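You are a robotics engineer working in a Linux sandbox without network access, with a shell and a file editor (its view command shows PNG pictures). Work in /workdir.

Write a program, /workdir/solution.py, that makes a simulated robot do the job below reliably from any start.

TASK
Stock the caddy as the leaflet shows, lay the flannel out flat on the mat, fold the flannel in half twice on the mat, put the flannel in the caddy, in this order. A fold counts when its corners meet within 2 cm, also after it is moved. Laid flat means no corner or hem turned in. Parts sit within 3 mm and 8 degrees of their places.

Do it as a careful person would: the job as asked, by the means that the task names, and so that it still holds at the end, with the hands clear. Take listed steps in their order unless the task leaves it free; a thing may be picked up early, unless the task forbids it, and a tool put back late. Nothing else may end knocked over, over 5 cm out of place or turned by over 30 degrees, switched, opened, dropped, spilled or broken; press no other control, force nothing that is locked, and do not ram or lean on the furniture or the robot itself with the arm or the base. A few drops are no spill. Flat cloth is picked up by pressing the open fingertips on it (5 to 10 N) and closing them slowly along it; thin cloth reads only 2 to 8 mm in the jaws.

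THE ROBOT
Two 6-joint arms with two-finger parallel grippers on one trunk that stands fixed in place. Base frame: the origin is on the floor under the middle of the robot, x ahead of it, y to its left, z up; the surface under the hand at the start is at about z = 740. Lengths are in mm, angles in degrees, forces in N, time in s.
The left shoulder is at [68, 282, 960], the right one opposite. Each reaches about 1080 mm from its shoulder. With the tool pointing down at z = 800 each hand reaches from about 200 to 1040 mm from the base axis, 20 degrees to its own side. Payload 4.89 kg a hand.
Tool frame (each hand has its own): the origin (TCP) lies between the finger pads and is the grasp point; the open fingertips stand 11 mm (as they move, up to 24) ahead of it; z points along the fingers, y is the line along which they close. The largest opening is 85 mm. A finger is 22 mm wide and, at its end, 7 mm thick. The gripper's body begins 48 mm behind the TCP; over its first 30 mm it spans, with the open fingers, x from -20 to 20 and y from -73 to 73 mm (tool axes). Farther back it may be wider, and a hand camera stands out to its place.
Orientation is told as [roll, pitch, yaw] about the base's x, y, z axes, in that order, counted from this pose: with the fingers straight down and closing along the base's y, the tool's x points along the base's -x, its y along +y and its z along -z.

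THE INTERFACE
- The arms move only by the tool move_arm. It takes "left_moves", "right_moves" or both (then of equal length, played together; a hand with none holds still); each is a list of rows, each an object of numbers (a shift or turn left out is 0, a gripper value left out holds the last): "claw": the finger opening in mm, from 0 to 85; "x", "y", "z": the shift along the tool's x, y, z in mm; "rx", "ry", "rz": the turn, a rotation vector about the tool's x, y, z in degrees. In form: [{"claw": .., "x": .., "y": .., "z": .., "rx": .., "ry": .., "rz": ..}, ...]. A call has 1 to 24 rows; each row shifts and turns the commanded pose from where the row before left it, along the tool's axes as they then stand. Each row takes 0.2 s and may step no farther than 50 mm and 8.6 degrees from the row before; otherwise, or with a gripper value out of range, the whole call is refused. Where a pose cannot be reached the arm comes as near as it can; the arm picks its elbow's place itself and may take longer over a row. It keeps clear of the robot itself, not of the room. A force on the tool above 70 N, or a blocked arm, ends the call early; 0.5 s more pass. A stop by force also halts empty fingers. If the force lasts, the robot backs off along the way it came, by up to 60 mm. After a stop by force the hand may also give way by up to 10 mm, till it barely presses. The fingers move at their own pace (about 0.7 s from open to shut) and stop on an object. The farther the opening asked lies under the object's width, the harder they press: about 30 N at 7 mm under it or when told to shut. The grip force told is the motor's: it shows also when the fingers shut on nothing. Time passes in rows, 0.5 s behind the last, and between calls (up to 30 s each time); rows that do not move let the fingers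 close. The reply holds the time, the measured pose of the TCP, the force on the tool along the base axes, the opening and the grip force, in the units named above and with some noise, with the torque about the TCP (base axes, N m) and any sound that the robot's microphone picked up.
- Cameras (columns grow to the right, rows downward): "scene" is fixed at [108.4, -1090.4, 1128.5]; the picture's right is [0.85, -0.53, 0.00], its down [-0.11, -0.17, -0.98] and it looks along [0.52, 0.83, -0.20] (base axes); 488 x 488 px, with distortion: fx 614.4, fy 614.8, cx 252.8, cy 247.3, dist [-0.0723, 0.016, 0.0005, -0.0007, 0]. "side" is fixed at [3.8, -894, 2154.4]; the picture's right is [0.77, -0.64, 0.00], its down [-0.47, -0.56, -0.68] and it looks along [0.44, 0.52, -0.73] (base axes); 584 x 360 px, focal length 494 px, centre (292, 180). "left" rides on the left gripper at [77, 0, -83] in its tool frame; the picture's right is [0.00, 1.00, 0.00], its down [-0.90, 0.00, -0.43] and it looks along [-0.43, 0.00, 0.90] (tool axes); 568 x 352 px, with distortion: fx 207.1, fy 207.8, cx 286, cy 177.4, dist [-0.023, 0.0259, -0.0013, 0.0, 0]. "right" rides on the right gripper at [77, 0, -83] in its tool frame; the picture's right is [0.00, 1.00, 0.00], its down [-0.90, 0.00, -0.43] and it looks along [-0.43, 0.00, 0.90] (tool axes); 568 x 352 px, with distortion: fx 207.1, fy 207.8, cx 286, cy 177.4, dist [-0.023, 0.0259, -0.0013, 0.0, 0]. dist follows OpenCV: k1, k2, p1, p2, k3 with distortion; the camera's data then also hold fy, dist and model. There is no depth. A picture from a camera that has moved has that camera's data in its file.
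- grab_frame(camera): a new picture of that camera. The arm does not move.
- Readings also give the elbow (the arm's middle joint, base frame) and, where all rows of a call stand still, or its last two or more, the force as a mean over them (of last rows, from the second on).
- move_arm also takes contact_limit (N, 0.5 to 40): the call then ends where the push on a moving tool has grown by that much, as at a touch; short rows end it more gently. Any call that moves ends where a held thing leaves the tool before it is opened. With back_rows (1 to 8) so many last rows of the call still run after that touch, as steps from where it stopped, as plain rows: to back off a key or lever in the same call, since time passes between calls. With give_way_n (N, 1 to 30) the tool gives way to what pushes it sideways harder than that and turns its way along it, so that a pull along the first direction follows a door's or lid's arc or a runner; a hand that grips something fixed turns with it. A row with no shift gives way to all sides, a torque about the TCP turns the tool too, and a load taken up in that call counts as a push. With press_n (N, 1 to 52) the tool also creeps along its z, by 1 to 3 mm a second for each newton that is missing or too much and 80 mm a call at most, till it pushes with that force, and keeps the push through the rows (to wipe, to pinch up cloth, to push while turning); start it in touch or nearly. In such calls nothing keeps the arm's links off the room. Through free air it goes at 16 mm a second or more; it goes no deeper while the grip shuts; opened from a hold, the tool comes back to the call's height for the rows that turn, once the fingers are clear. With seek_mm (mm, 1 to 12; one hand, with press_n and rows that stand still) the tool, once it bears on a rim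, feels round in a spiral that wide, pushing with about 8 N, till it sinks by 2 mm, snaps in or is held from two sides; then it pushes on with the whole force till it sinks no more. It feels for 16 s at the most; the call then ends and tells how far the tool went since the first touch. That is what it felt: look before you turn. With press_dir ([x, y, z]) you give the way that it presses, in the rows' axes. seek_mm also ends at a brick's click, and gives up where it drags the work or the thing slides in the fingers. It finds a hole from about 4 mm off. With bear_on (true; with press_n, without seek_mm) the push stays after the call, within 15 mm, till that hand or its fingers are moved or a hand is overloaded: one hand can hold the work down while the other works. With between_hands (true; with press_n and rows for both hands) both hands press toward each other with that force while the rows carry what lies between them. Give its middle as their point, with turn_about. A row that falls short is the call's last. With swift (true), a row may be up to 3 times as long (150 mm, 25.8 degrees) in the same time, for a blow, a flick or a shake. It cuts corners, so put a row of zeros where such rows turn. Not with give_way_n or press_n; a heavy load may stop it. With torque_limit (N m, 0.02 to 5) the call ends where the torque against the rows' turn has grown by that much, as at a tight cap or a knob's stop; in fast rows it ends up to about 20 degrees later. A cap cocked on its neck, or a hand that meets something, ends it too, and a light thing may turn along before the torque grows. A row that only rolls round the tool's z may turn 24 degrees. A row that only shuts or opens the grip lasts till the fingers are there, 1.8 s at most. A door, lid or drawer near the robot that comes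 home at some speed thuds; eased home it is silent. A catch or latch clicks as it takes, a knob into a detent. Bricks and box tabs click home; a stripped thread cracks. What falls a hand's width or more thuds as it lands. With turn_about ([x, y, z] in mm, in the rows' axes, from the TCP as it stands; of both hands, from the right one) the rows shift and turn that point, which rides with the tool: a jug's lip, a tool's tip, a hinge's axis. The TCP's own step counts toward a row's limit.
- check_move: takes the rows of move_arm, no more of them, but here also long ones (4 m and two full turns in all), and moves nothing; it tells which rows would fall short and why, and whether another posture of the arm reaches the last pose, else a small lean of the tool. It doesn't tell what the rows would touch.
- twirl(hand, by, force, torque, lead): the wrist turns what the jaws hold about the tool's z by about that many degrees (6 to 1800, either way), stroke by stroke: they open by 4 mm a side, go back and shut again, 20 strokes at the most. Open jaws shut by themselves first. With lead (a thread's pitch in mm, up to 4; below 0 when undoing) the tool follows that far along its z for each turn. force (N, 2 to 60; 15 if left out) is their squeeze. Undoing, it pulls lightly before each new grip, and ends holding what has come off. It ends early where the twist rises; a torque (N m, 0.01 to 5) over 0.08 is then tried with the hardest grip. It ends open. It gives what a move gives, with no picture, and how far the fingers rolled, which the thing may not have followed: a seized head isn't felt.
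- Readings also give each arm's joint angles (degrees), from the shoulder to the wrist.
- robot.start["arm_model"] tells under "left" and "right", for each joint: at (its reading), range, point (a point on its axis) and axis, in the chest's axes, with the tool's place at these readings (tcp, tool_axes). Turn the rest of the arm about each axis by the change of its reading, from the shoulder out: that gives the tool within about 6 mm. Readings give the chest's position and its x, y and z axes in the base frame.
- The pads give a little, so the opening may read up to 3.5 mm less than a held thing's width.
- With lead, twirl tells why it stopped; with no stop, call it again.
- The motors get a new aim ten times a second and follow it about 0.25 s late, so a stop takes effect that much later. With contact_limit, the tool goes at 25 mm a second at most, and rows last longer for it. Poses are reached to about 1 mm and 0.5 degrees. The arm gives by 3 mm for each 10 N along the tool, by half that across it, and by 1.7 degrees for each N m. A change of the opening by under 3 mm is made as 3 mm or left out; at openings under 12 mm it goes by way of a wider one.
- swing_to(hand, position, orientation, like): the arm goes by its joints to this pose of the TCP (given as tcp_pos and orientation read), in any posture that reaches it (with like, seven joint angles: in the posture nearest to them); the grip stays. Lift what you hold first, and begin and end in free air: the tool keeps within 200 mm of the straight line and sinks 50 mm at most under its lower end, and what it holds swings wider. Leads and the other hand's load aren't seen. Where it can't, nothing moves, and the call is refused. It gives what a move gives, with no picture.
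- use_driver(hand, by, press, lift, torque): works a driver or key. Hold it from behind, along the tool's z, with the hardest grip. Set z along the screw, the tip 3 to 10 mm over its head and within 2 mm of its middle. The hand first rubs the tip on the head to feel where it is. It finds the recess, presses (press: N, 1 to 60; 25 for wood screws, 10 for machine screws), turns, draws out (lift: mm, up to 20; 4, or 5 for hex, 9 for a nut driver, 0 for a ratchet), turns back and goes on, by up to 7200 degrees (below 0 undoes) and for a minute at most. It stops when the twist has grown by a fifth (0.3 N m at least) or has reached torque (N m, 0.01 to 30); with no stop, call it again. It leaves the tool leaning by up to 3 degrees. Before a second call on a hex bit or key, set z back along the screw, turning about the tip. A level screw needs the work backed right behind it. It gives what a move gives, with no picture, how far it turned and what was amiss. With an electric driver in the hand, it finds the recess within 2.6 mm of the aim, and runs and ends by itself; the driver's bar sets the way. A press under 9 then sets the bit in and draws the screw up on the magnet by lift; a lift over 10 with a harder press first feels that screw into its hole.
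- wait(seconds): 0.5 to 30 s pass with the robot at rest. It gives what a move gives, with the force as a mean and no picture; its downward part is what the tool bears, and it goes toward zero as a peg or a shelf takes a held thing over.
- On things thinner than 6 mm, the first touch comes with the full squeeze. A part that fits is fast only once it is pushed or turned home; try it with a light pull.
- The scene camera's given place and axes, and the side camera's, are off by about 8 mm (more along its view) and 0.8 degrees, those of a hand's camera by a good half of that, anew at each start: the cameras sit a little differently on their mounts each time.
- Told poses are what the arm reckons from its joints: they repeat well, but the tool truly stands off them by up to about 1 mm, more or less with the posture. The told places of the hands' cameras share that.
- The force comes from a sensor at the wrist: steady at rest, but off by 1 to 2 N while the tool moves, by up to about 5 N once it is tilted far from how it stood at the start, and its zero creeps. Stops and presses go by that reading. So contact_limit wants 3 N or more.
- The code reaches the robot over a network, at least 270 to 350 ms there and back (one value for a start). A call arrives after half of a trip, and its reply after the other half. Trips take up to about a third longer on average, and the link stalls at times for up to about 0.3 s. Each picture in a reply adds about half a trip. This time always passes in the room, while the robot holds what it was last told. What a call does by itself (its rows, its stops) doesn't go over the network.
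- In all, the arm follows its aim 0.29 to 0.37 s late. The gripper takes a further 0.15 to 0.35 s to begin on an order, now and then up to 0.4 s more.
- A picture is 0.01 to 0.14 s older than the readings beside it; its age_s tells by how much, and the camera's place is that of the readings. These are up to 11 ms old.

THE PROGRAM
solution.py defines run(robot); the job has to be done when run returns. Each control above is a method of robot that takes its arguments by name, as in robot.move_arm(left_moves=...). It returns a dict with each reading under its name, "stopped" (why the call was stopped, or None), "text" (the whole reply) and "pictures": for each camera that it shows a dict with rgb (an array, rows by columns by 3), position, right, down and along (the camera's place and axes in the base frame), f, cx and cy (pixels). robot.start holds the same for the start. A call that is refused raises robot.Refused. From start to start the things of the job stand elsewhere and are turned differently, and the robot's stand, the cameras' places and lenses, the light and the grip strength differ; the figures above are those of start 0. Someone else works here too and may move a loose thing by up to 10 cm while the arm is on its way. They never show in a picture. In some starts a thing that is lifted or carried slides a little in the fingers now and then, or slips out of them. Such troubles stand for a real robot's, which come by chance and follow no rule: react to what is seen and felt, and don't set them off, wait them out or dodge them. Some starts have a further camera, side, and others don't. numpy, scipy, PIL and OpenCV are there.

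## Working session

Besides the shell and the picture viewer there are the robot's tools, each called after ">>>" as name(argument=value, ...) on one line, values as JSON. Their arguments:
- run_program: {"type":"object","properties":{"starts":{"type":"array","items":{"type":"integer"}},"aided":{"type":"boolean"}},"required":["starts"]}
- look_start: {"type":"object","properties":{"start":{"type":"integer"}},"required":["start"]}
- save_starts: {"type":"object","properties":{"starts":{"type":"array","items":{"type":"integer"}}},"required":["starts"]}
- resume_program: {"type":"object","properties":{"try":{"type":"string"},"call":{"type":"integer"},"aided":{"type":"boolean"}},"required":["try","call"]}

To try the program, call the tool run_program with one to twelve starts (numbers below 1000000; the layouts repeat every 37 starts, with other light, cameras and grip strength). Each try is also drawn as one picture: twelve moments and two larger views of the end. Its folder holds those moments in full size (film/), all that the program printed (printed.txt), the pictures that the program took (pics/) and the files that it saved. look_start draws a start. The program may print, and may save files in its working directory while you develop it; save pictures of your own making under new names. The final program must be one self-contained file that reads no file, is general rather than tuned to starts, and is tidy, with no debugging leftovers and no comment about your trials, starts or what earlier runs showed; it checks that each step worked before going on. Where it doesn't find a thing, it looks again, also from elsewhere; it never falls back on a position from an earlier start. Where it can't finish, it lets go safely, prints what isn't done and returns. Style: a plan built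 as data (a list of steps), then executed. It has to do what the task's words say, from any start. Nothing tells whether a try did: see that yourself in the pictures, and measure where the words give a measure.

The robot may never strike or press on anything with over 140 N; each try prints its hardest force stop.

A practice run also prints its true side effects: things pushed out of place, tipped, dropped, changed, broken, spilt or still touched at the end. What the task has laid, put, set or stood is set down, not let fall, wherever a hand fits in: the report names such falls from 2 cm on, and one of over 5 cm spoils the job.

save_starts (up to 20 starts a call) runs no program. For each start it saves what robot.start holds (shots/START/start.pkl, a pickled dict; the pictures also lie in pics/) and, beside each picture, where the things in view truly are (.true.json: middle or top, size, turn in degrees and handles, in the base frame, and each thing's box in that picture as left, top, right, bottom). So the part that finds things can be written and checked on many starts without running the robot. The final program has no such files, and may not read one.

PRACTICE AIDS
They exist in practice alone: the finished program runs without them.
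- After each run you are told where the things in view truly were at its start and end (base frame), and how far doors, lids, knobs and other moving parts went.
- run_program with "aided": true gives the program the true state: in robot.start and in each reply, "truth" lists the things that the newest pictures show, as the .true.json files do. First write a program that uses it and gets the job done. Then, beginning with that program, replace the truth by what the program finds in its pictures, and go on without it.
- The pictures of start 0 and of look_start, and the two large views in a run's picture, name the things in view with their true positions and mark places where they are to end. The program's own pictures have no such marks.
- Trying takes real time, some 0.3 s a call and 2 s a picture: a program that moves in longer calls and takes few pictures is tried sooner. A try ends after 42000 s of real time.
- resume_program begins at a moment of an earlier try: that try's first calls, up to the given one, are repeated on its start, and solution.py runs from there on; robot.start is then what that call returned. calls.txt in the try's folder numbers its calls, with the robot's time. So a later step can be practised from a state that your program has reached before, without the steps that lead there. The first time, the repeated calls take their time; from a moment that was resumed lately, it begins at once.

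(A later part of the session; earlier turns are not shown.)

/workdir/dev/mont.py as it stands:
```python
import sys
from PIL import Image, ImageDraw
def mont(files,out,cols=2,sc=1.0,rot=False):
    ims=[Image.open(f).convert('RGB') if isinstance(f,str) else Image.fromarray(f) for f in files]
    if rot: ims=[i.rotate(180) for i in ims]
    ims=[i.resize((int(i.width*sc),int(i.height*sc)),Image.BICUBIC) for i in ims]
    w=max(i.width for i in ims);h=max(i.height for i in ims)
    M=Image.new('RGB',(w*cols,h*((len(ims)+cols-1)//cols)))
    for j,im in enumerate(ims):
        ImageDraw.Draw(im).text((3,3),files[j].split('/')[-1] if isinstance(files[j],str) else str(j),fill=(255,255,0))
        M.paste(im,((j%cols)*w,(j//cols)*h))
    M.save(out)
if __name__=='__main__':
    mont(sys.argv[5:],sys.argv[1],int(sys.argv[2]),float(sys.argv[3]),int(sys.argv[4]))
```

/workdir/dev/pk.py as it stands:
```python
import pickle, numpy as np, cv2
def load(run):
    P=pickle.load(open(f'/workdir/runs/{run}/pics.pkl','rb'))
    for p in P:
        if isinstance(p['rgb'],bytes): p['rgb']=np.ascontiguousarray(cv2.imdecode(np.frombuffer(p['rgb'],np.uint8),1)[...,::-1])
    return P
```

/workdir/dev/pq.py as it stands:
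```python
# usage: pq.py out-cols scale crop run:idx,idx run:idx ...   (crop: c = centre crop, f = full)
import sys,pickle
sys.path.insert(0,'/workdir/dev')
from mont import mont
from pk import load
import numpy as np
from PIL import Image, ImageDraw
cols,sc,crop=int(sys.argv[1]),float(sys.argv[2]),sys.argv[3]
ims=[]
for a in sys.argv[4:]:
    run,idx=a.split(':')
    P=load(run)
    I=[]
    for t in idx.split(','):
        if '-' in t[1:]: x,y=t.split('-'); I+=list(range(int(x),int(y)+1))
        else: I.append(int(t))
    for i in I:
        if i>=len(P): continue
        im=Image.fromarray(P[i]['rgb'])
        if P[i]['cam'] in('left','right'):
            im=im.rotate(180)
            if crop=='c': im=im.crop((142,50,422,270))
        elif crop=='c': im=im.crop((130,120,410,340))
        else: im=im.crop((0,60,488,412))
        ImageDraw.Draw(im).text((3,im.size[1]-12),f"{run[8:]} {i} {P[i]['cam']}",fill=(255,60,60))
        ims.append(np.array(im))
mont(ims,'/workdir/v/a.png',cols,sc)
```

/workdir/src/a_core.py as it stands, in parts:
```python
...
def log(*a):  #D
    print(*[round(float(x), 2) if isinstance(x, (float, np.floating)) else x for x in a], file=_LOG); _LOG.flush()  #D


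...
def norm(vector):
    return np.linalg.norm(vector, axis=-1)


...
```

```bash
cd /workdir; grep -h -B7 -A1 "^SHORT [fs]" runs/052_start1/log.txt runs/052_start10/log.txt | cut -c1-420; grep -h "^SHORT [fs]" runs/052_start2/log.txt | cut -c1-100 | sort | uniq -c;  grep -h "stopped in row.*70 N" runs/052_start2/log.txt | sed 's/(the readings.*mea//' | cut -c1-330 | head -5
```

```text
HOLDS right 2.5
PINCH left [ 20.2 350.8] -45.65 0.0
   t 549.9 w 11 n 3   L [674.  447.3 768.7  -0.   -0.3 -46.1] F[0.2 1.8 0.3] o40.0 g0.1
   t 557.7 w 56 n 7 {'press_n': 5.0, 'press_dir': [-0.0, -0.0, 0.9999999999999999]}  L [674.1 446.4 767.5   0.4  -0.4 -46.3] F[-0.9 -2.4  6.9] o1.9 g4.2
   t 558.9 w 9 n 1   L [673.6 447.1 769.4   0.3  -0.2 -46.2] F[ 0.1  0.8 -0.2] o1.9 g3.6
HOLDS left 1.9
   t 560.3 w 11 n 18  stopped in row 3 (left hand): the held thing left the tool; the commanded pose is now the measured one L [676.1 445.3 802.4   1.8   0.  -56.1] F[ 0.1  2.  -0.4] o0.9 g0.0 R [666.9 150.1 800.1   6.6   4.9  54.1] F[ 0.4 -0.3  0. ] o2.5 g29.7
SHORT stopped in row 3 (left hand): the held thing left the tool; the commanded pose is now the measured one
MISHAP spread:1700 < draw_over_edge:1636 < follow:1457 < carry:1319 < go:1315
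--
HOLDS right 0.7
PINCH left [ 17.8 332.6] -36.15 0.0
   t 742.8 w 14 n 3   L [623.9 430.3 768.4  -0.1   0.3 -36.1] F[-0.2 -0.9  0.4] o40.0 g0.0
   t 751.2 w 80 n 7 {'press_n': 5.0, 'press_dir': [-0.0, -0.0, 1.0]}  L [623.7 430.1 767.6  -0.1  -0.  -36.3] F[ 0.  -1.5  4.2] o4.1 g5.4
   t 752.4 w 11 n 1   L [624.2 430.6 770.2  -0.2   0.  -36.3] F[ 0.2 -1.6  0.2] o3.7 g5.0
HOLDS left 3.7
   t 754.0 w 24 n 18  stopped in row 4 (right hand): the held thing left the tool; the commanded pose is now the measured one L [608.9 414.5 822.3   3.    0.3 -51.9] F[ 0.7 -0.3 -0.1] o3.7 g3.8 R [648.6 172.6 820.8  11.    8.2  71. ] F[-0.1 -0.8 -0.4] o0.7 g0.1
SHORT stopped in row 4 (right hand): the held thing left the tool; the commanded pose is now the measured one
MISHAP spread:1700 < draw_over_edge:1636 < follow:1457 < carry:1319 < go:1315
      9 SHORT stopped in row 4 (left hand): the force on the tool passed its limit at 70 N (the readings are
      2 SHORT stopped in row 5 (left hand): the force on the tool passed its limit at 70 N (the readings are
   t 565.6 w 21 n 5 {'press_n': 5.5} stopped in row 4 (left hand): the force on the tool passed its limit at 70 N  R [604.  176.  767.8  -0.2   0.4  44.8] F[-0.4  0.4  1.1] o14.1 g0.0 L [619.  411.4 767.1  -0.1  -0.1 -44.6] F[ 0.4 -0.3  1.1] o12.0 g2.0
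SHORT stopped in row 4 (left hand): the force on the tool passed its limit at 70 N sured one
   t 619.1 w 21 n 4 {'press_n': 5.5} stopped in row 4 (left hand): the force on the tool passed its limit at 70 N  R [609.4 180.4 768.    0.    0.1  44.7] F[-0.1  0.3  0.6] o14.1 g0.0 L [624.9 399.5 767.   -0.6  -0.  -44.9] F[ 0.4 -0.4  2. ] o13.7 g0.0
SHORT stopped in row 4 (left hand): the force on the tool passed its limit at 70 N sured one
   t 648.5 w 15 n 4 {'press_n': 5.5} stopped in row 4 (left hand): the force on the tool passed its limit at 70 N  R [604.4 169.5 767.6   0.4   0.1  45.1] F[-0.6  0.1  0.8] o14.1 g0.0 L [620.  412.9 767.2  -0.2  -0.4 -44.7] F[0.  0.  1.1] o13.7 g0.1
```

```bash
cd /workdir; python dev/ls.py 052_start3 052_start6 052_start7 052_start11 052_start14 052_start24 052_start25 | cut -c1-170
```

```text
== 052_start3
         [lay ]
 243 p59   210, 258, 11|  152, 183,  1|  131,  54,  1|  208, 152,  1| 0.18 HEM 181.73 0.19 14.0
         hL3.6 T351 hL2.8 T431 hR2.0 triangle hL0.0 hL2.0 edge
 405 p69    43,  43,  1|  254,  43,  8|  231, 344,  9|   46, 356,  8| 0.65 HEM 309.79 0.67 8.32
         hF2.4,1.6 fling
 467 p76    18,  33,  1|  319,  44,  1|  322, 350,  1|   11, 350,  4| 1.0 FLAT? 1.03 [311.3 312.8 322.2 316.9] 2.99 [0.1 6.6 8.6 3.1]
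         IRON IRON IRON IRON
 514 p77    19,  34,  1|  334,  40,  1|  313, 343,  1|   15, 352,  4| 0.99 FLAT? 1.03 [313. 313.3 315.3 318.5] 4.2 [ 1.4 3.7 11.7 3.2]
         IRON IRON
 543 p78    19,  34,  1|  334,  40,  1|  313, 344,  1|   15, 352,  4| 1.0 FLAT? 1.03 [313.7 314.2 315.4 318.1] 3.24 [ 2. 5.1 11.1 2.8]
         IRON
 563 p79    19,  34,  1|  335,  42,  1|  318, 347,  1|   15, 352,  4| 1.0 FLAT? 1.04 [313. 318. 318.1 316.2] 2.9 [0.8 4. 9.4 2.7]
         [fold] hF1.6,2.4
 670 p92   272,  44, 12|  -42,  55,  1|  -44,  57, -4|  265,  45,  1| 0.51 FOLDED [319.5 159.5 316.2 158.7] [3.1 5.5 1.8 2.6] 
         [fold] hF2.4,2.4
 719 p102  102,  41,  5|  109,  38,  6|  107,  38, 11|  101,  40,  1| 0.26 FOLDED [158.8 163.7 162.2 160.3] [3.9 4.4 4.4 2. ] 
         [see ] [put ] hF5.6,6.0
 804 p115  199,-228,  6|  198,-232,  8|  196,-234, 12|  193,-224,  5| 0.26 FOLDED [158.2 165.9 162.8 159.4] [3.3 3.5 3.5 1.5] 
 815 p116  199,-228,  6|  198,-232,  8|  196,-234, 12|  194,-224,  5| 0.26 FOLDED [158.5 165.9 162.5 159.4] [3.8 3.8 3.4 1.9] 
         [take]
== 052_start6
         [lay ]
 275 p59   212, 259, 11|  185, 160,  1|  182,  28,  1|  249, 169,  2| 0.18 HEM 207.49 0.19 23.72
         hL3.7 T345 hL2.3 T423 hR2.8 triangle hL1.2 SHORT !draw_over_edge<follow<carry<go
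 434 p68   268, 243,  1|  130,  89,  1|   76,  70,  1|  139, 123,  1| 0.24 HEM 72.93 0.26 8.59
         hL24.4 hL2.3 T401 hR2.3 triangle hL2.1 edge
 572 p76    34,  27,  1|  235,  47,  3|  236, 336,  8|   27, 343,  4| 0.68 HEM 312.58 0.71 7.22
         hF8.1,2.8 fling
 634 p83    12,  38,  1|  328,  34,  8|  327, 347,  8|   15, 351,  7| 0.99 FLAT? 1.03 [316.5 310.7 314.1 315.1] 1.98 [4.1 0.8 1. 1. ]
         IRON IRON IRON IRON
 678 p84    12,  38,  1|  330,  33,  5|  328, 347,  2|   15, 351,  4| 0.99 FLAT? 1.03 [316.4 310.8 313.3 315. ] 2.87 [3.8 0.9 3.3 1.8]
         [fold] hF7.6,2.1
 750 p93   -39,  54,  2|  271,  56,  1|  275,  56,  3|  -39,  57, 11| 0.5 FOLDED [315.3 161.2 318.7 156.1] [3. 4.8 4.8 2.9] 
         [fold] hF2.8,2.3
 800 p103  105,  53, 12|  104,  55,  1|  107,  56,  2|  111,  58,  2| 0.26 FOLDED [159.7 159. 161.5 159.1] [5. 5.6 5.6 2.6] 
         [see ] [put ] hF3.9,11.5
 885 p116  194,-230, 15|  203,-209,  5|  203,-227,  5|  201,-228,  7| 0.26 FOLDED [155.1 158.7 160.6 157. ] [5.5 5.5 5.5 5.5] 
 897 p117  194,-230, 13|  203,-209,  5|  203,-227,  5|  201,-228,  6| 0.26 FOLDED [153. 158.3 163.1 156.4] [5.3 6.8 6.8 3.4] 
         [take]
== 052_start7
         [lay ]
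 277 p59   303, 246, 12|  226, 189,  1|  146,  97,  1|  280, 165,  1| 0.17 HEM 167.4 0.19 19.24
         hL3.3 T431 hR3.3 triangle hL2.7 edge
 399 p66    19,  61,  1|  246,  48, 19|  246, 347, 10|   32, 368,  7| 0.69 HEM 302.96 0.7 2.75
         hF1.5,2.1 fling
 473 p74     7,  37,  1|  322,  22, 10|  305, 328,  3|   19, 351,  8| 0.99 FLAT? 1.03 [313.6 314.2 316.4 315.1] 4.08 [ 3.1 1.1 16.7 0.8]
         IRON IRON IRON IRON
 519 p75     7,  37,  1|  323,  23,  6|  331, 340,  1|   21, 352,  5| 1.0 FLAT? 1.03 [314. 314.4 315.9 316.1] 2.67 [2.4 2.9 6.5 1.4]
         IRON
 536 p76     7,  37,  1|  323,  23,  6|  332, 340,  1|   21, 352,  5| 1.0 FLAT? 1.03 [313.3 314.4 317.1 315.8] 1.7 [2.8 2.3 4.7 1.2]
         [fold] hF2.1,1.5
 622 p87   -41,  50, -1|  275,  56,  1|  272,  56,  5|  -42,  56,  0| 0.51 FOLDED [319.1 161.2 315. 159.1] [4.7 4.1 2.5 4.7] 
         [fold] hF2.7,2.7
 672 p97    97,  48, 12|  102,  52,  1|   98,  53,  4|  104,  56,  9| 0.26 FOLDED [155.1 164.2 155. 159.9] [8.4 8.4 3.9 1.8] 
         [see ] [put ] hF12.3,9.6
 757 p110  183,-236, 16|  181,-232,  5|  180,-236,  7|  188,-228, 12| 0.26 FOLDED [156. 161.3 157.7 163.2] [5.1 5.1 2.6 2.6] 
 769 p111  183,-236, 15|  181,-232,  5|  180,-236,  7|  188,-228, 11| 0.26 FOLDED [156.1 161.4 157.6 162.8] [4.1 4.1 2.6 2.6] 
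         [take]
== 052_start11
         [lay ]
 256 p59   282, 327, 16|  229, 246,  1|  228, 124,  1|  305, 220,  1| 0.18 HEM 194.02 0.18 21.56
         hL3.2 T305 hL2.8 T315 hL3.6 T403 hR9.2 triangle hL2.0 edge
 457 p70    37,  22,  8|  258,  29,  1|  257, 330,  4|   39, 329, 14| 0.72 HEM 306.0 0.76 11.73
         hF2.0,1.6 fling
 516 p77    21,  38,  6|  337,  44,  1|  323, 355, 11|   15, 352, 10| 0.99 FLAT? 1.02 [315.2 309. 312.1 313.5] 1.93 [2.1 4. 0.6 0.7]
         IRON IRON IRON IRON
 558 p78    21,  38,  6|  337,  44,  1|  324, 356,  7|   13, 352,  8| 0.99 FLAT? 1.02 [317.1 309.2 310.9 313.4] 2.07 [2.1 5.2 0.7 0.8]
         [fold] hF2.0,1.6
 652 p91   -39,  58,-10|  -39,  58, -6|  272,  59,  7|  270,  57,  6| 0.5 FOLDED [311. 157. 318.5 156.4] [3.6 5. 4. 4. ] 
         [fold] hF2.8,2.4
 695 p99   104,  50, 20|  107,  51, 17|  108,  52,  3|  107,  52,  2| 0.26 FOLDED [155.4 160.6 159.1 158.3] [3.7 3.9 3.9 3. ] 
         [see ] [put ] hF4.0,6.4
 781 p112  196,-228, 28|  196,-222, 20|  207,-226,  6|  200,-221,  5| 0.27 FOLDED [166.9 164.3 160.6 159.1] [5.9 5.9 2.4 3.7] 
 794 p113  199,-231, 18|  206,-224, 14|  207,-226,  6|  200,-221,  5| 0.27 FOLDED [166.1 163.8 161.1 159.4] [6. 6. 1.8 4.1] 
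         [take]
== 052_start14
         [lay ]
 276 p59   218, 330, 21|  154, 275,  1|   70, 155,  1|  210, 232,  1| 0.19 HEM 179.59 0.2 23.36
         hL1.1 SHORT !open_up<take_diagonal<draw_out<carry<go
 304 p61    77, 286,  1|  124, 193,  1|    2, 102, 10|  164, 107,  1| 0.28 HEM 256.91 0.29 19.16
         hL3.0 T353 hL2.2 T422 hR3.0 triangle hL2.2 edge
 472 p70    62,  39,  1|  257,  42, 25|  240, 330,  7|   35, 350,  1| 0.64 HEM 308.97 0.67 8.43
         hF1.9,10.0 fling
 538 p77     7,  37,  4|  320,  23,  5|  328, 336,  1|   13, 352,  1| 0.99 FLAT? 1.03 [313.6 314.4 317.2 314.7] 1.81 [0.4 1.3 5. 3. ]
         IRON IRON IRON IRON
 581 p78     7,  37,  3|  320,  23,  3|  329, 338,  1|   13, 352,  1| 1.0 FLAT? 1.03 [314.3 314.9 315.4 314.9] 1.82 [0.5 1.9 3.1 1.9]
         [fold] hF1.9,9.2
 673 p89   274,  51,  9|  -34,  53,  6|  -46,  56, -3|  267,  46,  1| 0.51 FOLDED [321. 160.2 314.5 158. ] [6.6 6.6 3.6 2.7] 
         [fold] hF3.3,3.0
 723 p99   109,  55,  3|  103,  46,  7|  106,  47, 12|   98,  48,  1| 0.26 FOLDED [152.2 161.1 160. 161.6] [2.7 3.4 3.4 2.7] 
         [see ] [put ] hF4.4,9.6
 807 p112  194,-224,  5|  188,-230,  8|  193,-230, 14|  167,-214,  5| 0.26 FOLDED [156.1 161.4 163. 157.5] [2.6 3.5 3.1 2.6] 
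 819 p113  194,-224,  5|  188,-230,  8|  193,-230, 13|  167,-214,  5| 0.26 FOLDED [156.7 160.9 162.3 157.5] [2.8 2.7 3.5 2.5] 
         [take]
== 052_start24
         [lay ]
 417 p92   263, 245, 13|  221, 165,  1|  199,  26,  1|  289, 148,  1| 0.18 HEM 204.97 0.2 24.14
         hL4.8 T372 hL2.6 T390 hR4.5 triangle hL3.5 edge
 583 p101   25, 291,  2|  225, 320,  1|  204,  40,  4|  122,  -4,  2| 0.56 HEM 303.74 0.58 7.0
         hF1.6,1.9 fling
 676 p110   10,  35,  1|  323,  36,  4|  320, 342,  2|    4, 349,  1| 0.99 FLAT? 1.03 [310.5 311.8 319.7 316.1] 2.4 [2. 3.2 7.3 2.8]
         IRON IRON IRON IRON
 723 p111   10,  35,  1|  323,  36,  4|  321, 345,  3|    4, 349,  1| 0.99 FLAT? 1.03 [310.2 312.9 319.1 315.4] 3.21 [1.8 1.2 5.2 2.8]
         IRON
 742 p112   10,  35,  1|  323,  36,  4|  321, 345,  3|    4, 349,  1| 0.99 FLAT? 1.03 [311.3 313. 320.4 314.9] 3.29 [2. 3. 6.2 1.9]
         [fold] hF1.9,1.9
 821 p121  267,  49,  9|  265,  54,  2|  -44,  59, -5|  -43,  58, -3| 0.51 FOLDED [316.1 159.3 316. 157. ] [3. 4. 3.9 3.5] 
         [fold] hF2.9,2.9
 864 p129  103,  49,  5|  103,  54,  1|  104,  50,  9|  106,  50,  6| 0.26 FOLDED [151.9 159.5 162.2 159.1] [3.2 4.7 4.7 3.5] 
         [see ] [put ] hF4.8,12.2
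 953 p142  213,-222,  9|  208,-216,  5|  202,-233, 12|  204,-230,  9| 0.27 FOLDED [159.4 165.1 160.5 157.1] [8.2 8.2 6.1 3.6] 
 965 p143  213,-222,  8|  208,-216,  5|  202,-233, 11|  204,-230,  9| 0.27 FOLDED [158.3 164. 161. 157.6] [6.7 6.7 6.3 3.7] 
         [take]
== 052_start25
         [lay ]
 256 p59   243, 311, 12|  177, 240,  1|  128, 134,  3|  233, 201,  1| 0.17 HEM 167.71 0.17 24.31
         hL3.2 T294 hL2.7 T430 hR2.4 triangle hL2.0 edge
 415 p68    54,  29,  2|  242,  43,  6|  256, 348, 10|   30, 340,  2| 0.66 HEM 308.05 0.69 3.29
         hF1.5,1.5 fling
 475 p75    14,  33,  2|  329,  39,  1|  318, 354, 13|    7, 349,  1| 1.0 FLAT? 1.04 [314.6 311.9 320.2 318. ] 2.75 [1.1 4.2 1.9 2.1]
         IRON IRON IRON IRON
 515 p76    14,  33,  2|  329,  39,  1|  321, 354, 10|    7, 349,  1| 1.0 FLAT? 1.04 [316.2 311.9 320.3 317.9] 2.83 [1.9 5. 2.7 2.2]
         [fold] hF2.0,1.5
 596 p87   268,  53, 17|  270,  58, 12|  -40,  54, -9|  -44,  54, -4| 0.52 FOLDED [311. 160.2 316.8 156.7] [4. 4.9 2.9 4.4] 
         [fold] hF2.4,3.2
 644 p97   103,  52,  8|  105,  54,  7|   99,  53, 14|  107,  54,  9| 0.26 FOLDED [159.8 161.8 154. 158. ] [7. 7. 2.1 2.2] 
         [see ] [put ] hF3.6,4.8
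 724 p110  204,-225, 11|  201,-220,  9|  188,-228, 21|  203,-227, 12| 0.27 FOLDED [161. 163.3 161.1 154.7] [4.5 6.3 6.3 2.1] 
 735 p111  205,-225, 10|  201,-220,  7|  187,-230, 17|  203,-227, 11| 0.27 FOLDED [160.6 165.6 159.8 153.9] [6.1 6.1 5. 1.9] 
         [take]
```

```bash
cd /workdir; cat > dev/lw.py <<'EOF'
# stow story: true corners (sorted by layer as they lay after fold 2) at each picture from the last FOLDED before the stow
import sys,re,numpy as np
for run in sys.argv[1:]:
    L=open(f'/workdir/runs/{run}/log.txt').read().split('\n'); cal=[l for l in L if l.startswith('calibration')][-1]; mat=np.array(eval(cal[cal.index('['):]))[12:14]-[188,198]
    idx=[i for i,l in enumerate(L) if l.startswith('STEP put')]
    if not idx: continue
    print('==',run); order=None; prev=None; tag=''
    for l in L[idx[-1]:]:
        if l.startswith(('HOLDS','VAR','MISHAP','SHORT','LOST')): tag+=' '+l[:40]
        if l.startswith('   pic') and '[[' in l:
            c=np.array(eval(l[l.index('[['):l.index(']]')+2]),float)-[*mat,742]
            if order is None: order=np.argsort(c[:,2])
            c=c[order]
            if prev is not None and np.abs(c-prev).max()<3: continue
            prev=c; D=np.linalg.norm(c[:,None]-c,axis=-1).max(); m=np.median(c,0)
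            print('p%-3s %-5s'%tuple(l.split()[1:3]),'at %4d,%4d,%3d '%tuple(m),' '.join('%3d,%3d,%3d|'%tuple(x) for x in c-m),'max %2d'%D,tag); tag=''
EOF
python dev/lw.py $(cd runs; ls -d 052_* 050_* 049_*)
```

```text
== 050_start11
p105 left  at  104,  56,  5    1, -2, -4|  -1,  2, -2|   4, 16,  2|  -3, -3, 16| max 25 
p106 left  at  104,  56,  3    1, -2, -2|  -1,  2,  0|   4, 12,  0| -10, -2, 17| max 26  HOLDS faces 6.8 8.8 [15. 22.]
p108 left  at  176,  57,  2   -1, -3, -1|   1,  3, -1|   3,  3,  1| -12, -7, 17| max 24 
p110 scene at  126,  57, 59   -4, -4,  0|  -3,  5,  0|   3,  4,  0|  20, -4, 18| max 30 
p111 left  at  202,-222,  5   -2, -2,  0|   2,  4,  0|   4,  2,  0| -10, -6, 17| max 24 
== 050_start16
p108 left  at  106,  50,  6   -1,  2, -3|  -3,  0, -2|   1, -1,  2|   8,  0,  3| max 12 
p109 left  at  104,  51,  6    1,  1, -3|  -1, -2, -1|  -2, -1,  1|   8,  1,  4| max 10  HOLDS faces 4.4 9.2 [13.2 20.2]
p111 left  at  180,  54,  5   -2,  0, -3|   2,  2, -1|  -5, -4,  1|   4,  0,  5| max 11 
p113 scene at  143,  56, 58   -6,  0,  0|   0,  1, -1|   0, -6, 10|   6,  0,  0| max 13 
p114 left  at  206,-222,  9   -5,  0, -3|   3,  2, -1|  -3, -3,  1|   5,  0,  4| max 13 
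== 050_start19
p131 left  at   97,  58, 14    4,  3, -6|   1, -2, -4|  -1, -4,  4|  -5,  2, 15| max 23 
p132 left  at   95,  57, 13    5,  4, -5|   3, -1, -3|  -3, -4,  3|  -8,  1, 13| max 23  HOLDS faces 4.3 10.7 [21.9 28.9]
p134 left  at  169,  60, 14    5,  7, -5|   9,  3, -3|  -5, -5,  3|  -9, -3, 12| max 25 
p136 scene at  137,  59, 66   -9, 12, -7|  -3,  5,-10|   3, -5,  7|  10, -5, 12| max 32 
p137 left  at  196,-223, 17    4,  8, -6|  11,  3, -4|  -4, -5,  4|  -7, -3, 13| max 26 
== 050_start2
p114 left  at  104,  44, 10    0, -2, -9|   0,  1, -8|  -1, -1,  8|   1,  5,  9| max 19 
p115 left  at   97,  40,  9    0,  0, -8|   0,  0, -6|  -3,  0,  6|   0,  5,  8| max 18  HOLDS faces 9.2 13.2 [18. 27.]
p117 left  at  164,  39,  8   -6,  0, -7|  -3, -9, -7|   5,  1,  7|   3,  0,  7| max 20 
p119 scene at  135,  42, 77  -14,  0, -4|  -7,-15,  1|   7,  2,  0|   8,  0,  0| max 22 
p120 left  at  189,-235, 12  -10, -2, -7|  -3, -7, -7|   3,  2,  7|   6,  4,  8| max 23 
== 050_start21
p95  left  at  107,  45,  3   -1,  3, -2|  -1,  0,  0|   8,  0,  0|   1, -2,  1| max  9 
p96  left  at  106,  46,  4    0,  2, -2|   0, -2,  0|   7,  2,  0|  -6, -3,  2| max 14  HOLDS faces 5.6 8.1 [ 8. 15.]
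p98  left  at  177,  46,  4   -3,  0, -2|   3,  0, -1|   5,  0,  1|  -5, -5,  1| max 12 
p100 scene at  134,  47, 57   -7, -1,  2|   0,  1, -2|   2,  2, -4|   0, -5, 12| max 17 
p101 left  at  206,-221,  6   -6,  0, -1|   4,  1,  0|   7,  0,  0|  -4, -7,  1| max 14 
== 050_start22
p94  left  at  102,  57,  8    1,  1, -7|   2, -1, -2|  -1,  6,  2|  -2, -5,  8| max 17 
p95  left  at  102,  57,  8    1,  1, -7|   2, -1, -2|  -1,  6,  2|  -6, -5,  7| max 17  HOLDS faces 4.0 8.4 [18.1 28.1]
p97  left  at  161,  56,  9    0,  2, -2|   4, -2, -3|   0,  5,  2|  -1, -9,  8| max 16 
p99  scene at  109,  57, 66   -8,  4, -2|  -2, -4, -6|   2, 10,  2|   7, -7,  7| max 21 
p100 left  at  191,-223,  9   -5,  2, -2|   3, -2, -1|   5,  3,  1|  -3,-10,  7| max 16 
p102 left  at  193,-223,  7   -6,  2, -2|   2, -2, -2|   4,  3,  2|  -2,-10,  7| max 15 
== 050_start6
p96  left  at  102,  49, 18    4, -1,-17|   0, -7, -7|   0,  3,  7|  -8,  1,  8| max 28 
p97  left  at  100,  50, 18    6, -1,-17|   1, -7, -6|  -1,  5,  7| -11,  1,  6| max 29  HOLDS faces 9.2 9.9 [17.8 26.8]
p99  left  at  179,  79,  8  -38,-13, -5|  19, 13, -4|  26, 25,  9| -19,-25,  4| max 76 
p101 scene at  141,  86, 49  -39,-20, 16|  -7, 20,-24|   7, 37,-16|   7,-26, 33| max 80 
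p102 left  at  210,-188, 12  -25,-22, -7|  18, 22, -3|  25, 45,  8| -18,-31,  3| max 87 
p107 left  at   59,  36,  3   53, 46,  2|  -2,-10, -2|   2,-28,  5| -14, 10, -2| max 90  MISHAP run:1822 < stow:1774 < check_fold HOLDS left 6.4 MISHAP spread:1684 < open_up:1579
p109 right at  153, 158,  3  -42,-51, -2|  40,-18, -2| 185,192, 29| -40, 18,  2| max 335  HOLDS left 4.8
p110 left  at  152, 157,  2  -41,-51, -1|  41,-18, -1| 174,196, 14| -42, 18,  1| max 328 
p111 right at  176, 192, 22  162,159,  9| -12,-16,  4| -159,-82, -4|  12, 16,-13| max 402  HOLDS left 2.3
p112 left  at  175, 192, 12  165,149, -6| -12,-17, 14| -158,-82,  6|  12, 17, -6| max 398 
p113 right at  189, 170,  6  -140,-123, -5| -26,-21,  2| 152,182, 25|  26, 21, -2| max 423  HOLDS left 2.1
p115 left  at  103, 231,  6  -88,-213, 19|  88, -2, -3| -103,222, -2| 100,  2,  2| max 436  HOLDS right 2.3
p116 left  at  135, 210,  1  -121,-192, 23| 110,-24,  0| -70,231, -1|  70, 24,  0| max 427 
p118 left  at  143, 170,  5  101,-138,  3| 101,138,  1| -101,164, -1| -122,-149, -4| max 364  HOLDS left 2.3
== 050_start7
p94  left  at  111,  59,  7    0,  0, -6|  -3,  0, -4|   0, -3,  4|   6,  0,  4| max 12 
p95  left  at  107,  58,  7    1,  0, -6|  -1,  0, -4|  -4, -2,  4|   2,  1,  6| max 12  HOLDS faces 4.8 6.3 [9. 9.]
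p97  left  at  174,  60,  7  -15, 11, -6|   0, -2, -5|   0, -4,  5|   7,  2,  5| max 27 
p99  scene at  121,  59, 60  -25, 19,  8|  -8, -2, -4|  17, -1,  4|   8,  1, -4| max 47 
p100 left  at  204,-221, 12  -18, 11, -7|   0, -2, -6|   0, -4,  6|   5,  2,  6| max 29 
== 052_start11
p104 left  at  107,  50,  7    0,  1, -6|   0,  0, -5|   2,  0,  5|  -2, -1,  8| max 15 
p105 left  at  106,  51,  8    1,  1, -6|   0,  0, -5|   0,  0,  5|  -8, -4,  7| max 16  HOLDS faces 4.0 6.4 [18. 24.]
p107 left  at  176,  50,  6   -1,  3, -5|   2,  0, -4|   1,  0,  4|  -6, -6,  8| max 17 
p109 scene at  127,  54, 59   -5,  6, -1|  -6, -2, -3|   5,  2,  1|  14, -5, 12| max 26 
p110 left  at  198,-224, 13    2,  3, -8|   9, -2, -7|  -2,  2,  7|  -3, -5, 15| max 26 
p113 right at  203,-225, 10   -3,  4, -5|   4, -1, -4|   3,  1,  4|  -4, -6,  8| max 16 
== 052_start14
p104 left  at  104,  47,  5   -6,  0, -4|   4,  7, -2|  -1, -1,  2|   1,  0,  6| max 13 
p105 left  at   92,  41,  4   -3,  1, -3|   7,  7, -1|  -1, -1,  1|   1, -1,  6| max 13  HOLDS faces 4.4 9.6 [18.1 24.1]
p107 left  at  167,  45,  5  -18,  8, -4|   4,  1, -2|  -2, -3,  2|   2, -1,  6| max 24 
p109 scene at  119,  46, 73  -22, 14, 12|  -1,  2, -8|   1, -2,  0|   7, -3,  0| max 36 
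p110 left  at  190,-227,  7  -23, 13, -2|   3,  3, -2|  -2, -3,  2|   2, -3,  7| max 31 
== 052_start24
p134 left  at  103,  50,  5    0,  4, -4|   0, -1, -1|   2,  0,  1|   0,  0,  3| max  8 
p135 left  at  100,  49,  5    2,  5, -4|   1,  0,  0|  -1,  0,  0|  -4, -1,  3| max 12  HOLDS faces 4.8 12.2 [22.6 26.6]
p137 left  at  177,  54,  5    3, 11, -3|   5,  4,  0|  -3, -4,  0|  -5, -8,  3| max 21 
p139 scene at  127,  56, 59  -17, 13, -5|   0,  2, -6|   0, -2,  5|   8, -8, 12| max 38 
p140 left  at  206,-226,  9    2, 10, -4|   7,  4,  0|  -2, -4,  0|  -4, -7,  3| max 19 
== 052_start25
p102 left  at  104,  52,  6    1,  0, -1|  -1,  0,  0|   3,  1,  0|  -5,  0,  5| max  9 
p103 left  at  104,  53,  8    1,  1, -1|  -1, -1,  0|   1,  2,  0| -15, -2,  3| max 17  HOLDS faces 3.6 4.8 [27.1 30.1]
p105 left  at  180,  55,  7    1,  6, -2|   1,  1,  0|  -1, -1,  0| -15, -3,  7| max 20 
p107 scene at  142,  53, 63  -14,  7, -5|  -2, -1, -2|   2, -1,  2|   8,  1, 20| max 34 
p108 left  at  201,-226, 12   -1,  6, -3|   2,  1, -1|   1, -1,  1| -14, -2, 10| max 20 
p111 right at  202,-226, 10   -1,  6, -3|   3,  1,  0|   1, -1,  0| -15, -4,  6| max 19 
== 052_start3
p107 left  at  105,  39,  4   -3,  1, -3|  -2,  2, -1|   4, -1,  1|   2, -1,  5| max 10 
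p108 left  at  100,  39,  5    0,  1, -4|   2,  2,  0|   0, -1,  0|  -3, -2,  3| max  8  HOLDS faces 5.6 6.0 [ 9.6 19.6]
p110 left  at  169,  38,  2   -1,  5, -1|   3,  1,  0|   1, -1,  0|  -1, -3,  5| max 11 
p112 scene at  128,  42, 65   -9,  8, -1|  -2,  0, -5|   2,  0,  1|  11, -5,  7| max 26 
p113 left  at  196,-230,  6   -3,  6, -1|   2,  1,  0|   1, -1,  0|  -1, -4,  5| max 13 
== 052_start6
p108 left  at  106,  56,  2   -2,  0, -1|   1,  0,  0|   5,  2,  0|  -1, -2,  7| max 10 
p109 left  at  103,  55,  3    0,  0, -2|   2,  0, -1|   0,  1,  1|  -9, -1,  6| max 14  HOLDS faces 3.9 11.5 [19.6 23.6]
p111 left  at  175,  55,  2    1, 12, -1|   1,  0, -1|  -1,  0,  1|  -7, -1,  8| max 17 
p113 scene at  129,  57, 65  -14, 17,-11|  -1, -3, -2|   1, -1,  2|  19,  1,  9| max 43 
p114 left  at  202,-226,  6    1, 18, -1|   0,  0, -1|   0,  0,  1|  -7, -2,  9| max 24 
== 052_start7
p102 left  at  100,  51,  5    2,  0, -4|  -2,  0, -1|   4,  4,  1|  -3, -3,  5| max 11 
p103 left  at   89,  49,  5    1,  0, -4|  -1,  0, -1|   3,  4,  1|  -4, -3,  5| max 12  HOLDS faces 12.3 9.6 [30. 32.]
p105 left  at  156,  45,  5    0,  2, -4|  -2, -2, -2|   5,  4,  2|   0, -4,  7| max 13 
p107 scene at  122,  49, 77   -8,  4, -1|  -3, -4,  1|   3,  6, -2|  13, -5,  6| max 25 
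p108 left  at  181,-234,  9    0,  2, -4|  -1, -2, -2|   5,  6,  2|   0, -2,  6| max 11 
```

```bash
cd /workdir/dev; python pq.py 4 1.6 c 052_start6:110,112,113,115 052_start24:136,138,139,141 052_start14:106,108,109,111 052_start3:109,111,112,114
```

```text
(no output)
```

View /workdir/v/a.png

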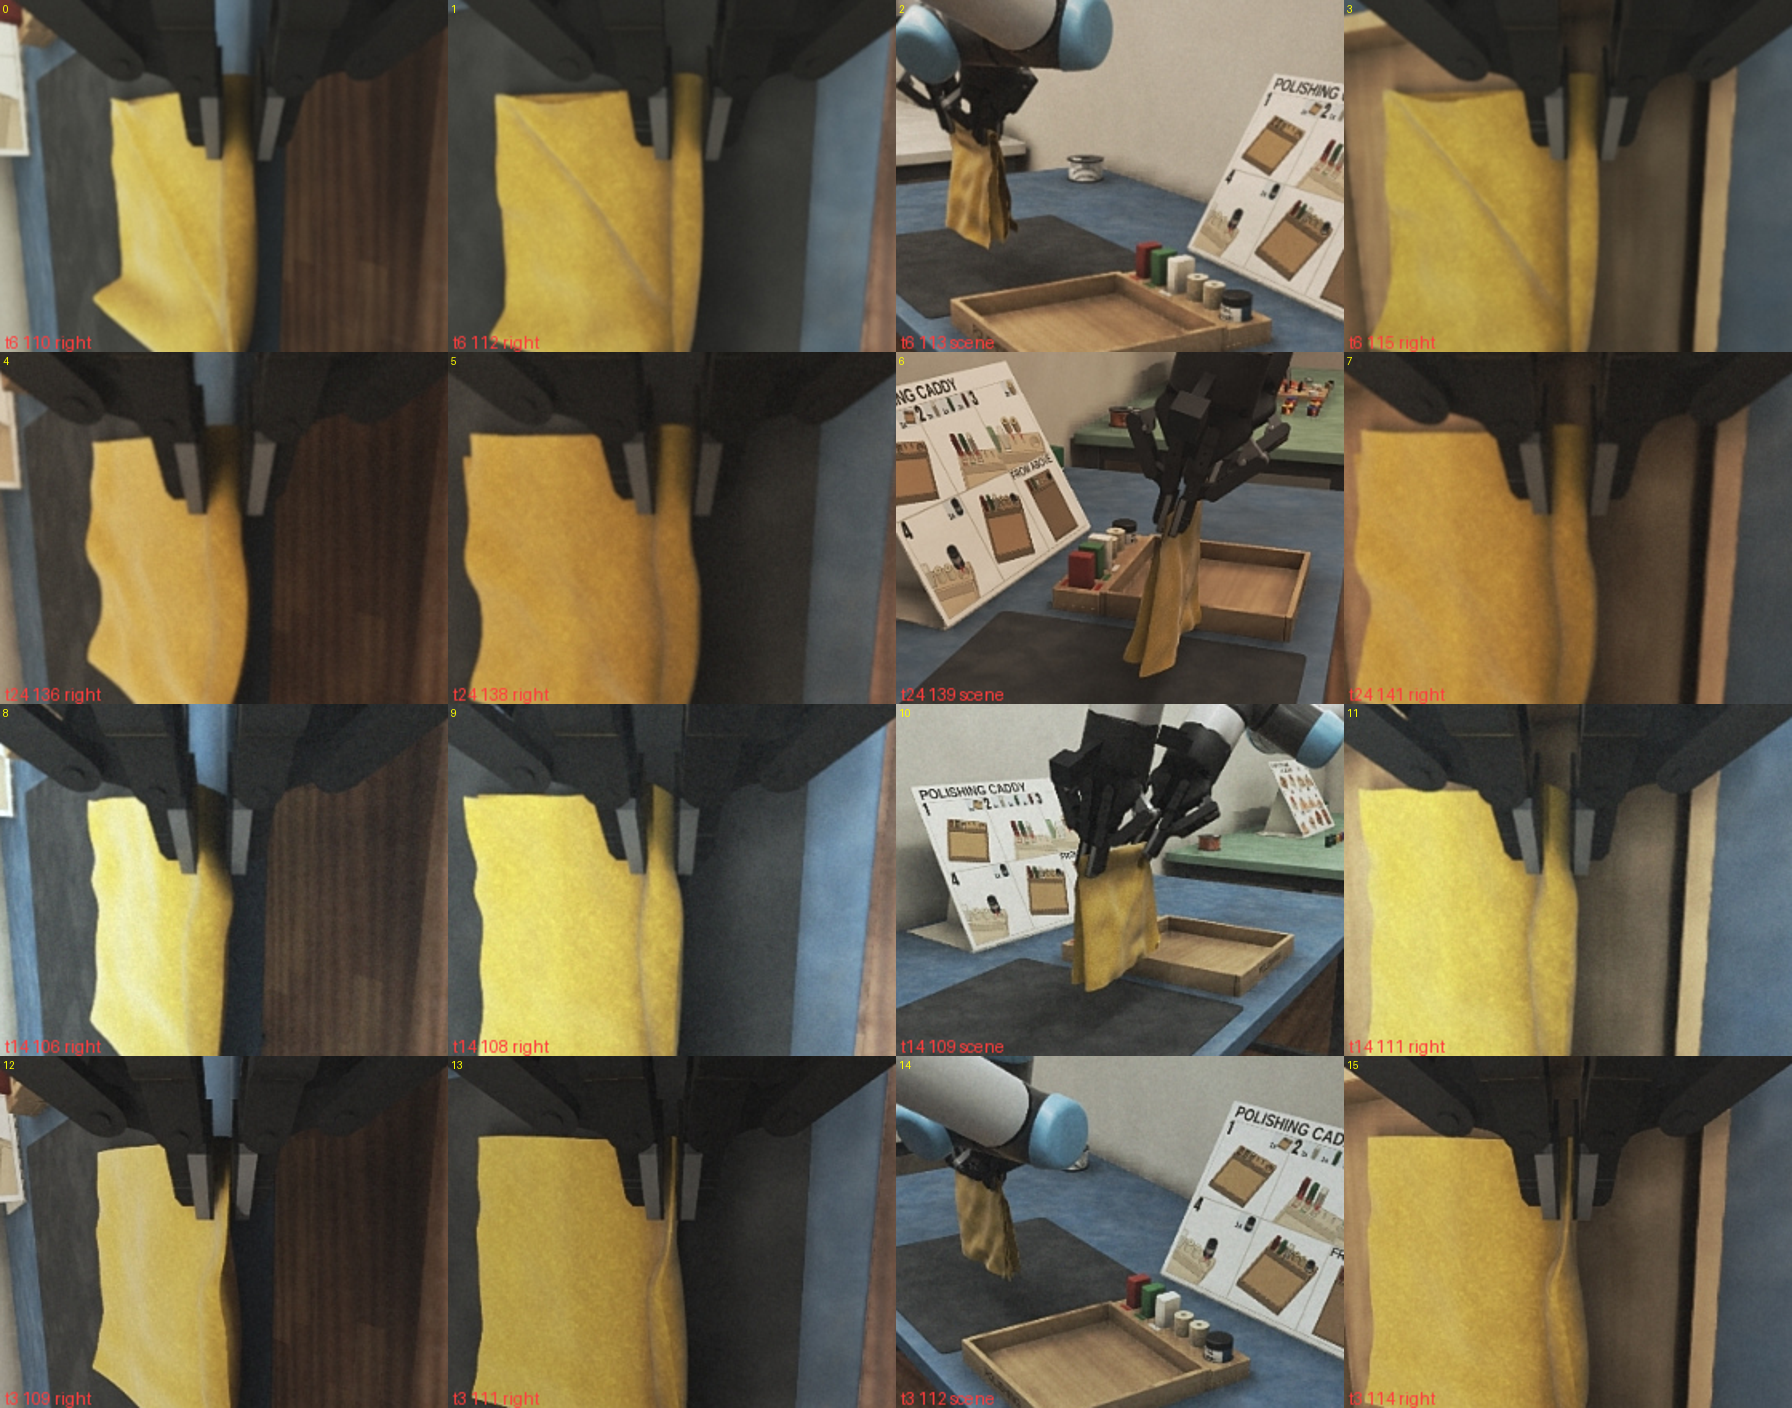

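```bash
cd /workdir; for r in $(cd runs; ls -d 048_* 049_* 050_*); do python dev/ls.py $r 2>/dev/null | awk '/^==/{print; next} /\[fold\]/{print "   -> folds"; exit} /^ +[a-zA-Z!\[]/{last=$0; gsub(/ +/," ",last); next} /FLAT\?/{print substr(last,length(last)-14), $0}' | cut -c1-165; done
```

```text
== 048_start8
== 049_start8
== 050_start1
== 050_start11
hF1.6,2.0 fling  556 p80    12,  36,  1|  322,  32,  1|  326, 349,  3|   14, 346, 12| 0.98 FLAT? 1.02 [311.3 313.6 316.2 313.8] 4.35 [3.7 4.1 1.9 4.4]
   -> folds
== 050_start14
hF1.9,1.9 fling  701 p90    14,  48,  1|  321,  25,  7|  322, 337,  3|   11, 352,  5| 0.99 FLAT? 1.03 [312.8 313.2 319.2 316.6] 10.71 [10.7 2.7 8.7 1.2]
 IRON  711 p91   -18,  44, -1|  251, -16,  6|  288, 295,  3|  -23, 318,  3| 0.93 FLAT? 0.97 [292.4 320.8 319.6 294.7] 15.01 [11.6 0.4 15. 2.5]
hF1.9,1.9 fling  826 p101    4,  32,  1|  297,  48, 14|  327, 343,  3|   13, 347,  8| 0.99 FLAT? 1.03 [318. 312.8 314.4 317.3] 17.48 [ 1.6 17.5 1.5 1.8]
 IRON  835 p102   60,  -8,  2|  345,  20, 17|  354, 320,  3|   41, 307,  8| 0.96 FLAT? 1.0 [309. 303.5 315.1 317.7] 13.03 [ 2.6 12.1 1.4 4.1]
hF1.9,1.9 fling  912 p110    8,  34,  2|  316,  40, 18|  327, 350,  2|   13, 348,  8| 1.0 FLAT? 1.04 [318.1 315.1 314. 316.4] 4.75 [1.1 4.7 0.4 2.5]
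   -> folds
== 050_start16
hF2.1,1.7 fling  452 p73    21,  34,  1|  314,  44,  1|  327, 353,  5|   11, 350,  3| 0.99 FLAT? 1.03 [315.3 307.9 319.4 319.6] 12.16 [ 3.9 12.2 3.5 2.2]
 IRON  461 p74    21,  34,  1|  315,  43,  1|  327, 353,  5|   11, 350,  3| 0.99 FLAT? 1.03 [314.2 307.4 321.1 319.3] 11.28 [ 3.9 11.3 4.6 2.1]
hF2.1,2.1 fling  570 p84    13,  31,  8|  324,  31,  9|  328, 347,  6|   11, 346,  1| 0.99 FLAT? 1.05 [319.1 319.9 317.5 311.6] 3.89 [1. 3.8 3.9 1.6]
   -> folds
== 050_start19
hF2.0,1.7 fling  532 p84    19,  36,  1|  304,  62,  1|  320, 343,  9|   13, 350,  2| 0.99 FLAT? 1.01 [314.1 309. 314.6 314.2] 17.22 [ 2. 17.2 9.2 3.4]
 IRON  542 p85    35,  27,  1|  314,  47,  5|  325, 335,  9|   23, 340,  3| 0.96 FLAT? 0.99 [307.4 310.7 309.5 311.1] 12.46 [ 0.9 12.5 9.7 2. ]
hF2.0,2.0 fling  655 p95    23,  37, 14|  296,  84,  1|  321, 351, 13|   14, 340,  1| 0.98 FLAT? 1.01 [314.4 312.4 313.4 314.8] 34.73 [ 4. 34.7 1.4 8.3]
 IRON  664 p96    28,  34, 14|  299,  75,  1|  321, 351, 14|   15, 338,  1| 0.99 FLAT? 1.01 [312.9 315.8 312.6 314.9] 32.74 [ 5.1 32.7 1.4 8.8]
hF2.0,2.9 fling  783 p106   18,  42, 14|  321,  26,  1|  328, 337,  9|   17, 346,  1| 0.99 FLAT? 1.01 [305.4 310.8 317.7 316.3] 7.02 [6. 4.1 3.6 7. ]
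   -> folds
== 050_start2
hF2.1,2.7 fling  720 p92    29,  47,  9|  329,  33,  7|  332, 345,  2|   18, 349, 12| 1.0 FLAT? 1.03 [316.2 313. 314.7 315.4] 10.1 [10.1 1. 3.4 0.8]
 IRON  729 p93    27,  43, 16|  329,  33,  7|  332, 345,  2|   18, 349, 12| 1.0 FLAT? 1.03 [315.7 312.8 314.8 315.3] 8.65 [8.7 0.5 3.4 0.5]
   -> folds
== 050_start21
hF1.6,1.6 fling  499 p74    12,  29,  1|  326,  33,  8|  323, 346,  2|    8, 343,  1| 1.0 FLAT? 1.04 [314.8 316.3 319. 314.3] 5.61 [1.2 2. 5.6 3.1]
   -> folds
== 050_start22
hF2.0,2.8 fling  475 p73    21,  43,  1|  326,  35,  5|  322, 347,  4|   12, 351,  2| 0.99 FLAT? 1.03 [317.3 312.7 316.1 315. ] 7.94 [7.9 6.7 5.6 1.5]
   -> folds
== 050_start24
hF1.9,2.6 fling  655 p105   20,  51,  1|  321,  28,  6|  328, 338,  1|   14, 351,  3| 0.99 FLAT? 1.03 [312.8 312.9 319.7 315.3] 10.67 [10.7 0.6 4. 3.7]
 IRON  664 p106  -18,  48,  5|  253, -13,  4|  293, 299,  1|  -20, 315, -1| 0.93 FLAT? 0.97 [292. 318.5 318.6 295. ] 13.02 [13. 2.8 10.4 4.2]
== 050_start25
hF2.0,1.5 fling  567 p79    19,  34,  2|  331,  42,  1|  328, 354,  3|   12, 351,  9| 1.0 FLAT? 1.03 [316.2 312. 316.1 315.5] 7.01 [1.3 7. 1.8 0.8]
   -> folds
== 050_start6
hF2.1,2.1 fling  484 p73    19,  39, 15|  329,  43,  1|  323, 349,  1|    6, 348,  1| 1.0 FLAT? 1.03 [313.3 306.2 317.5 319.5] 8.21 [2.8 0.6 8.2 4.1]
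   -> folds
== 050_start7
hF2.1,2.1 fling  460 p71    14,  38,  9|  331,  37,  1|  326, 355,  1|    9, 353,  6| 1.0 FLAT? 1.03 [317.5 313.6 312.6 314.8] 3.39 [1.3 2.5 2.3 1.4]
   -> folds
```

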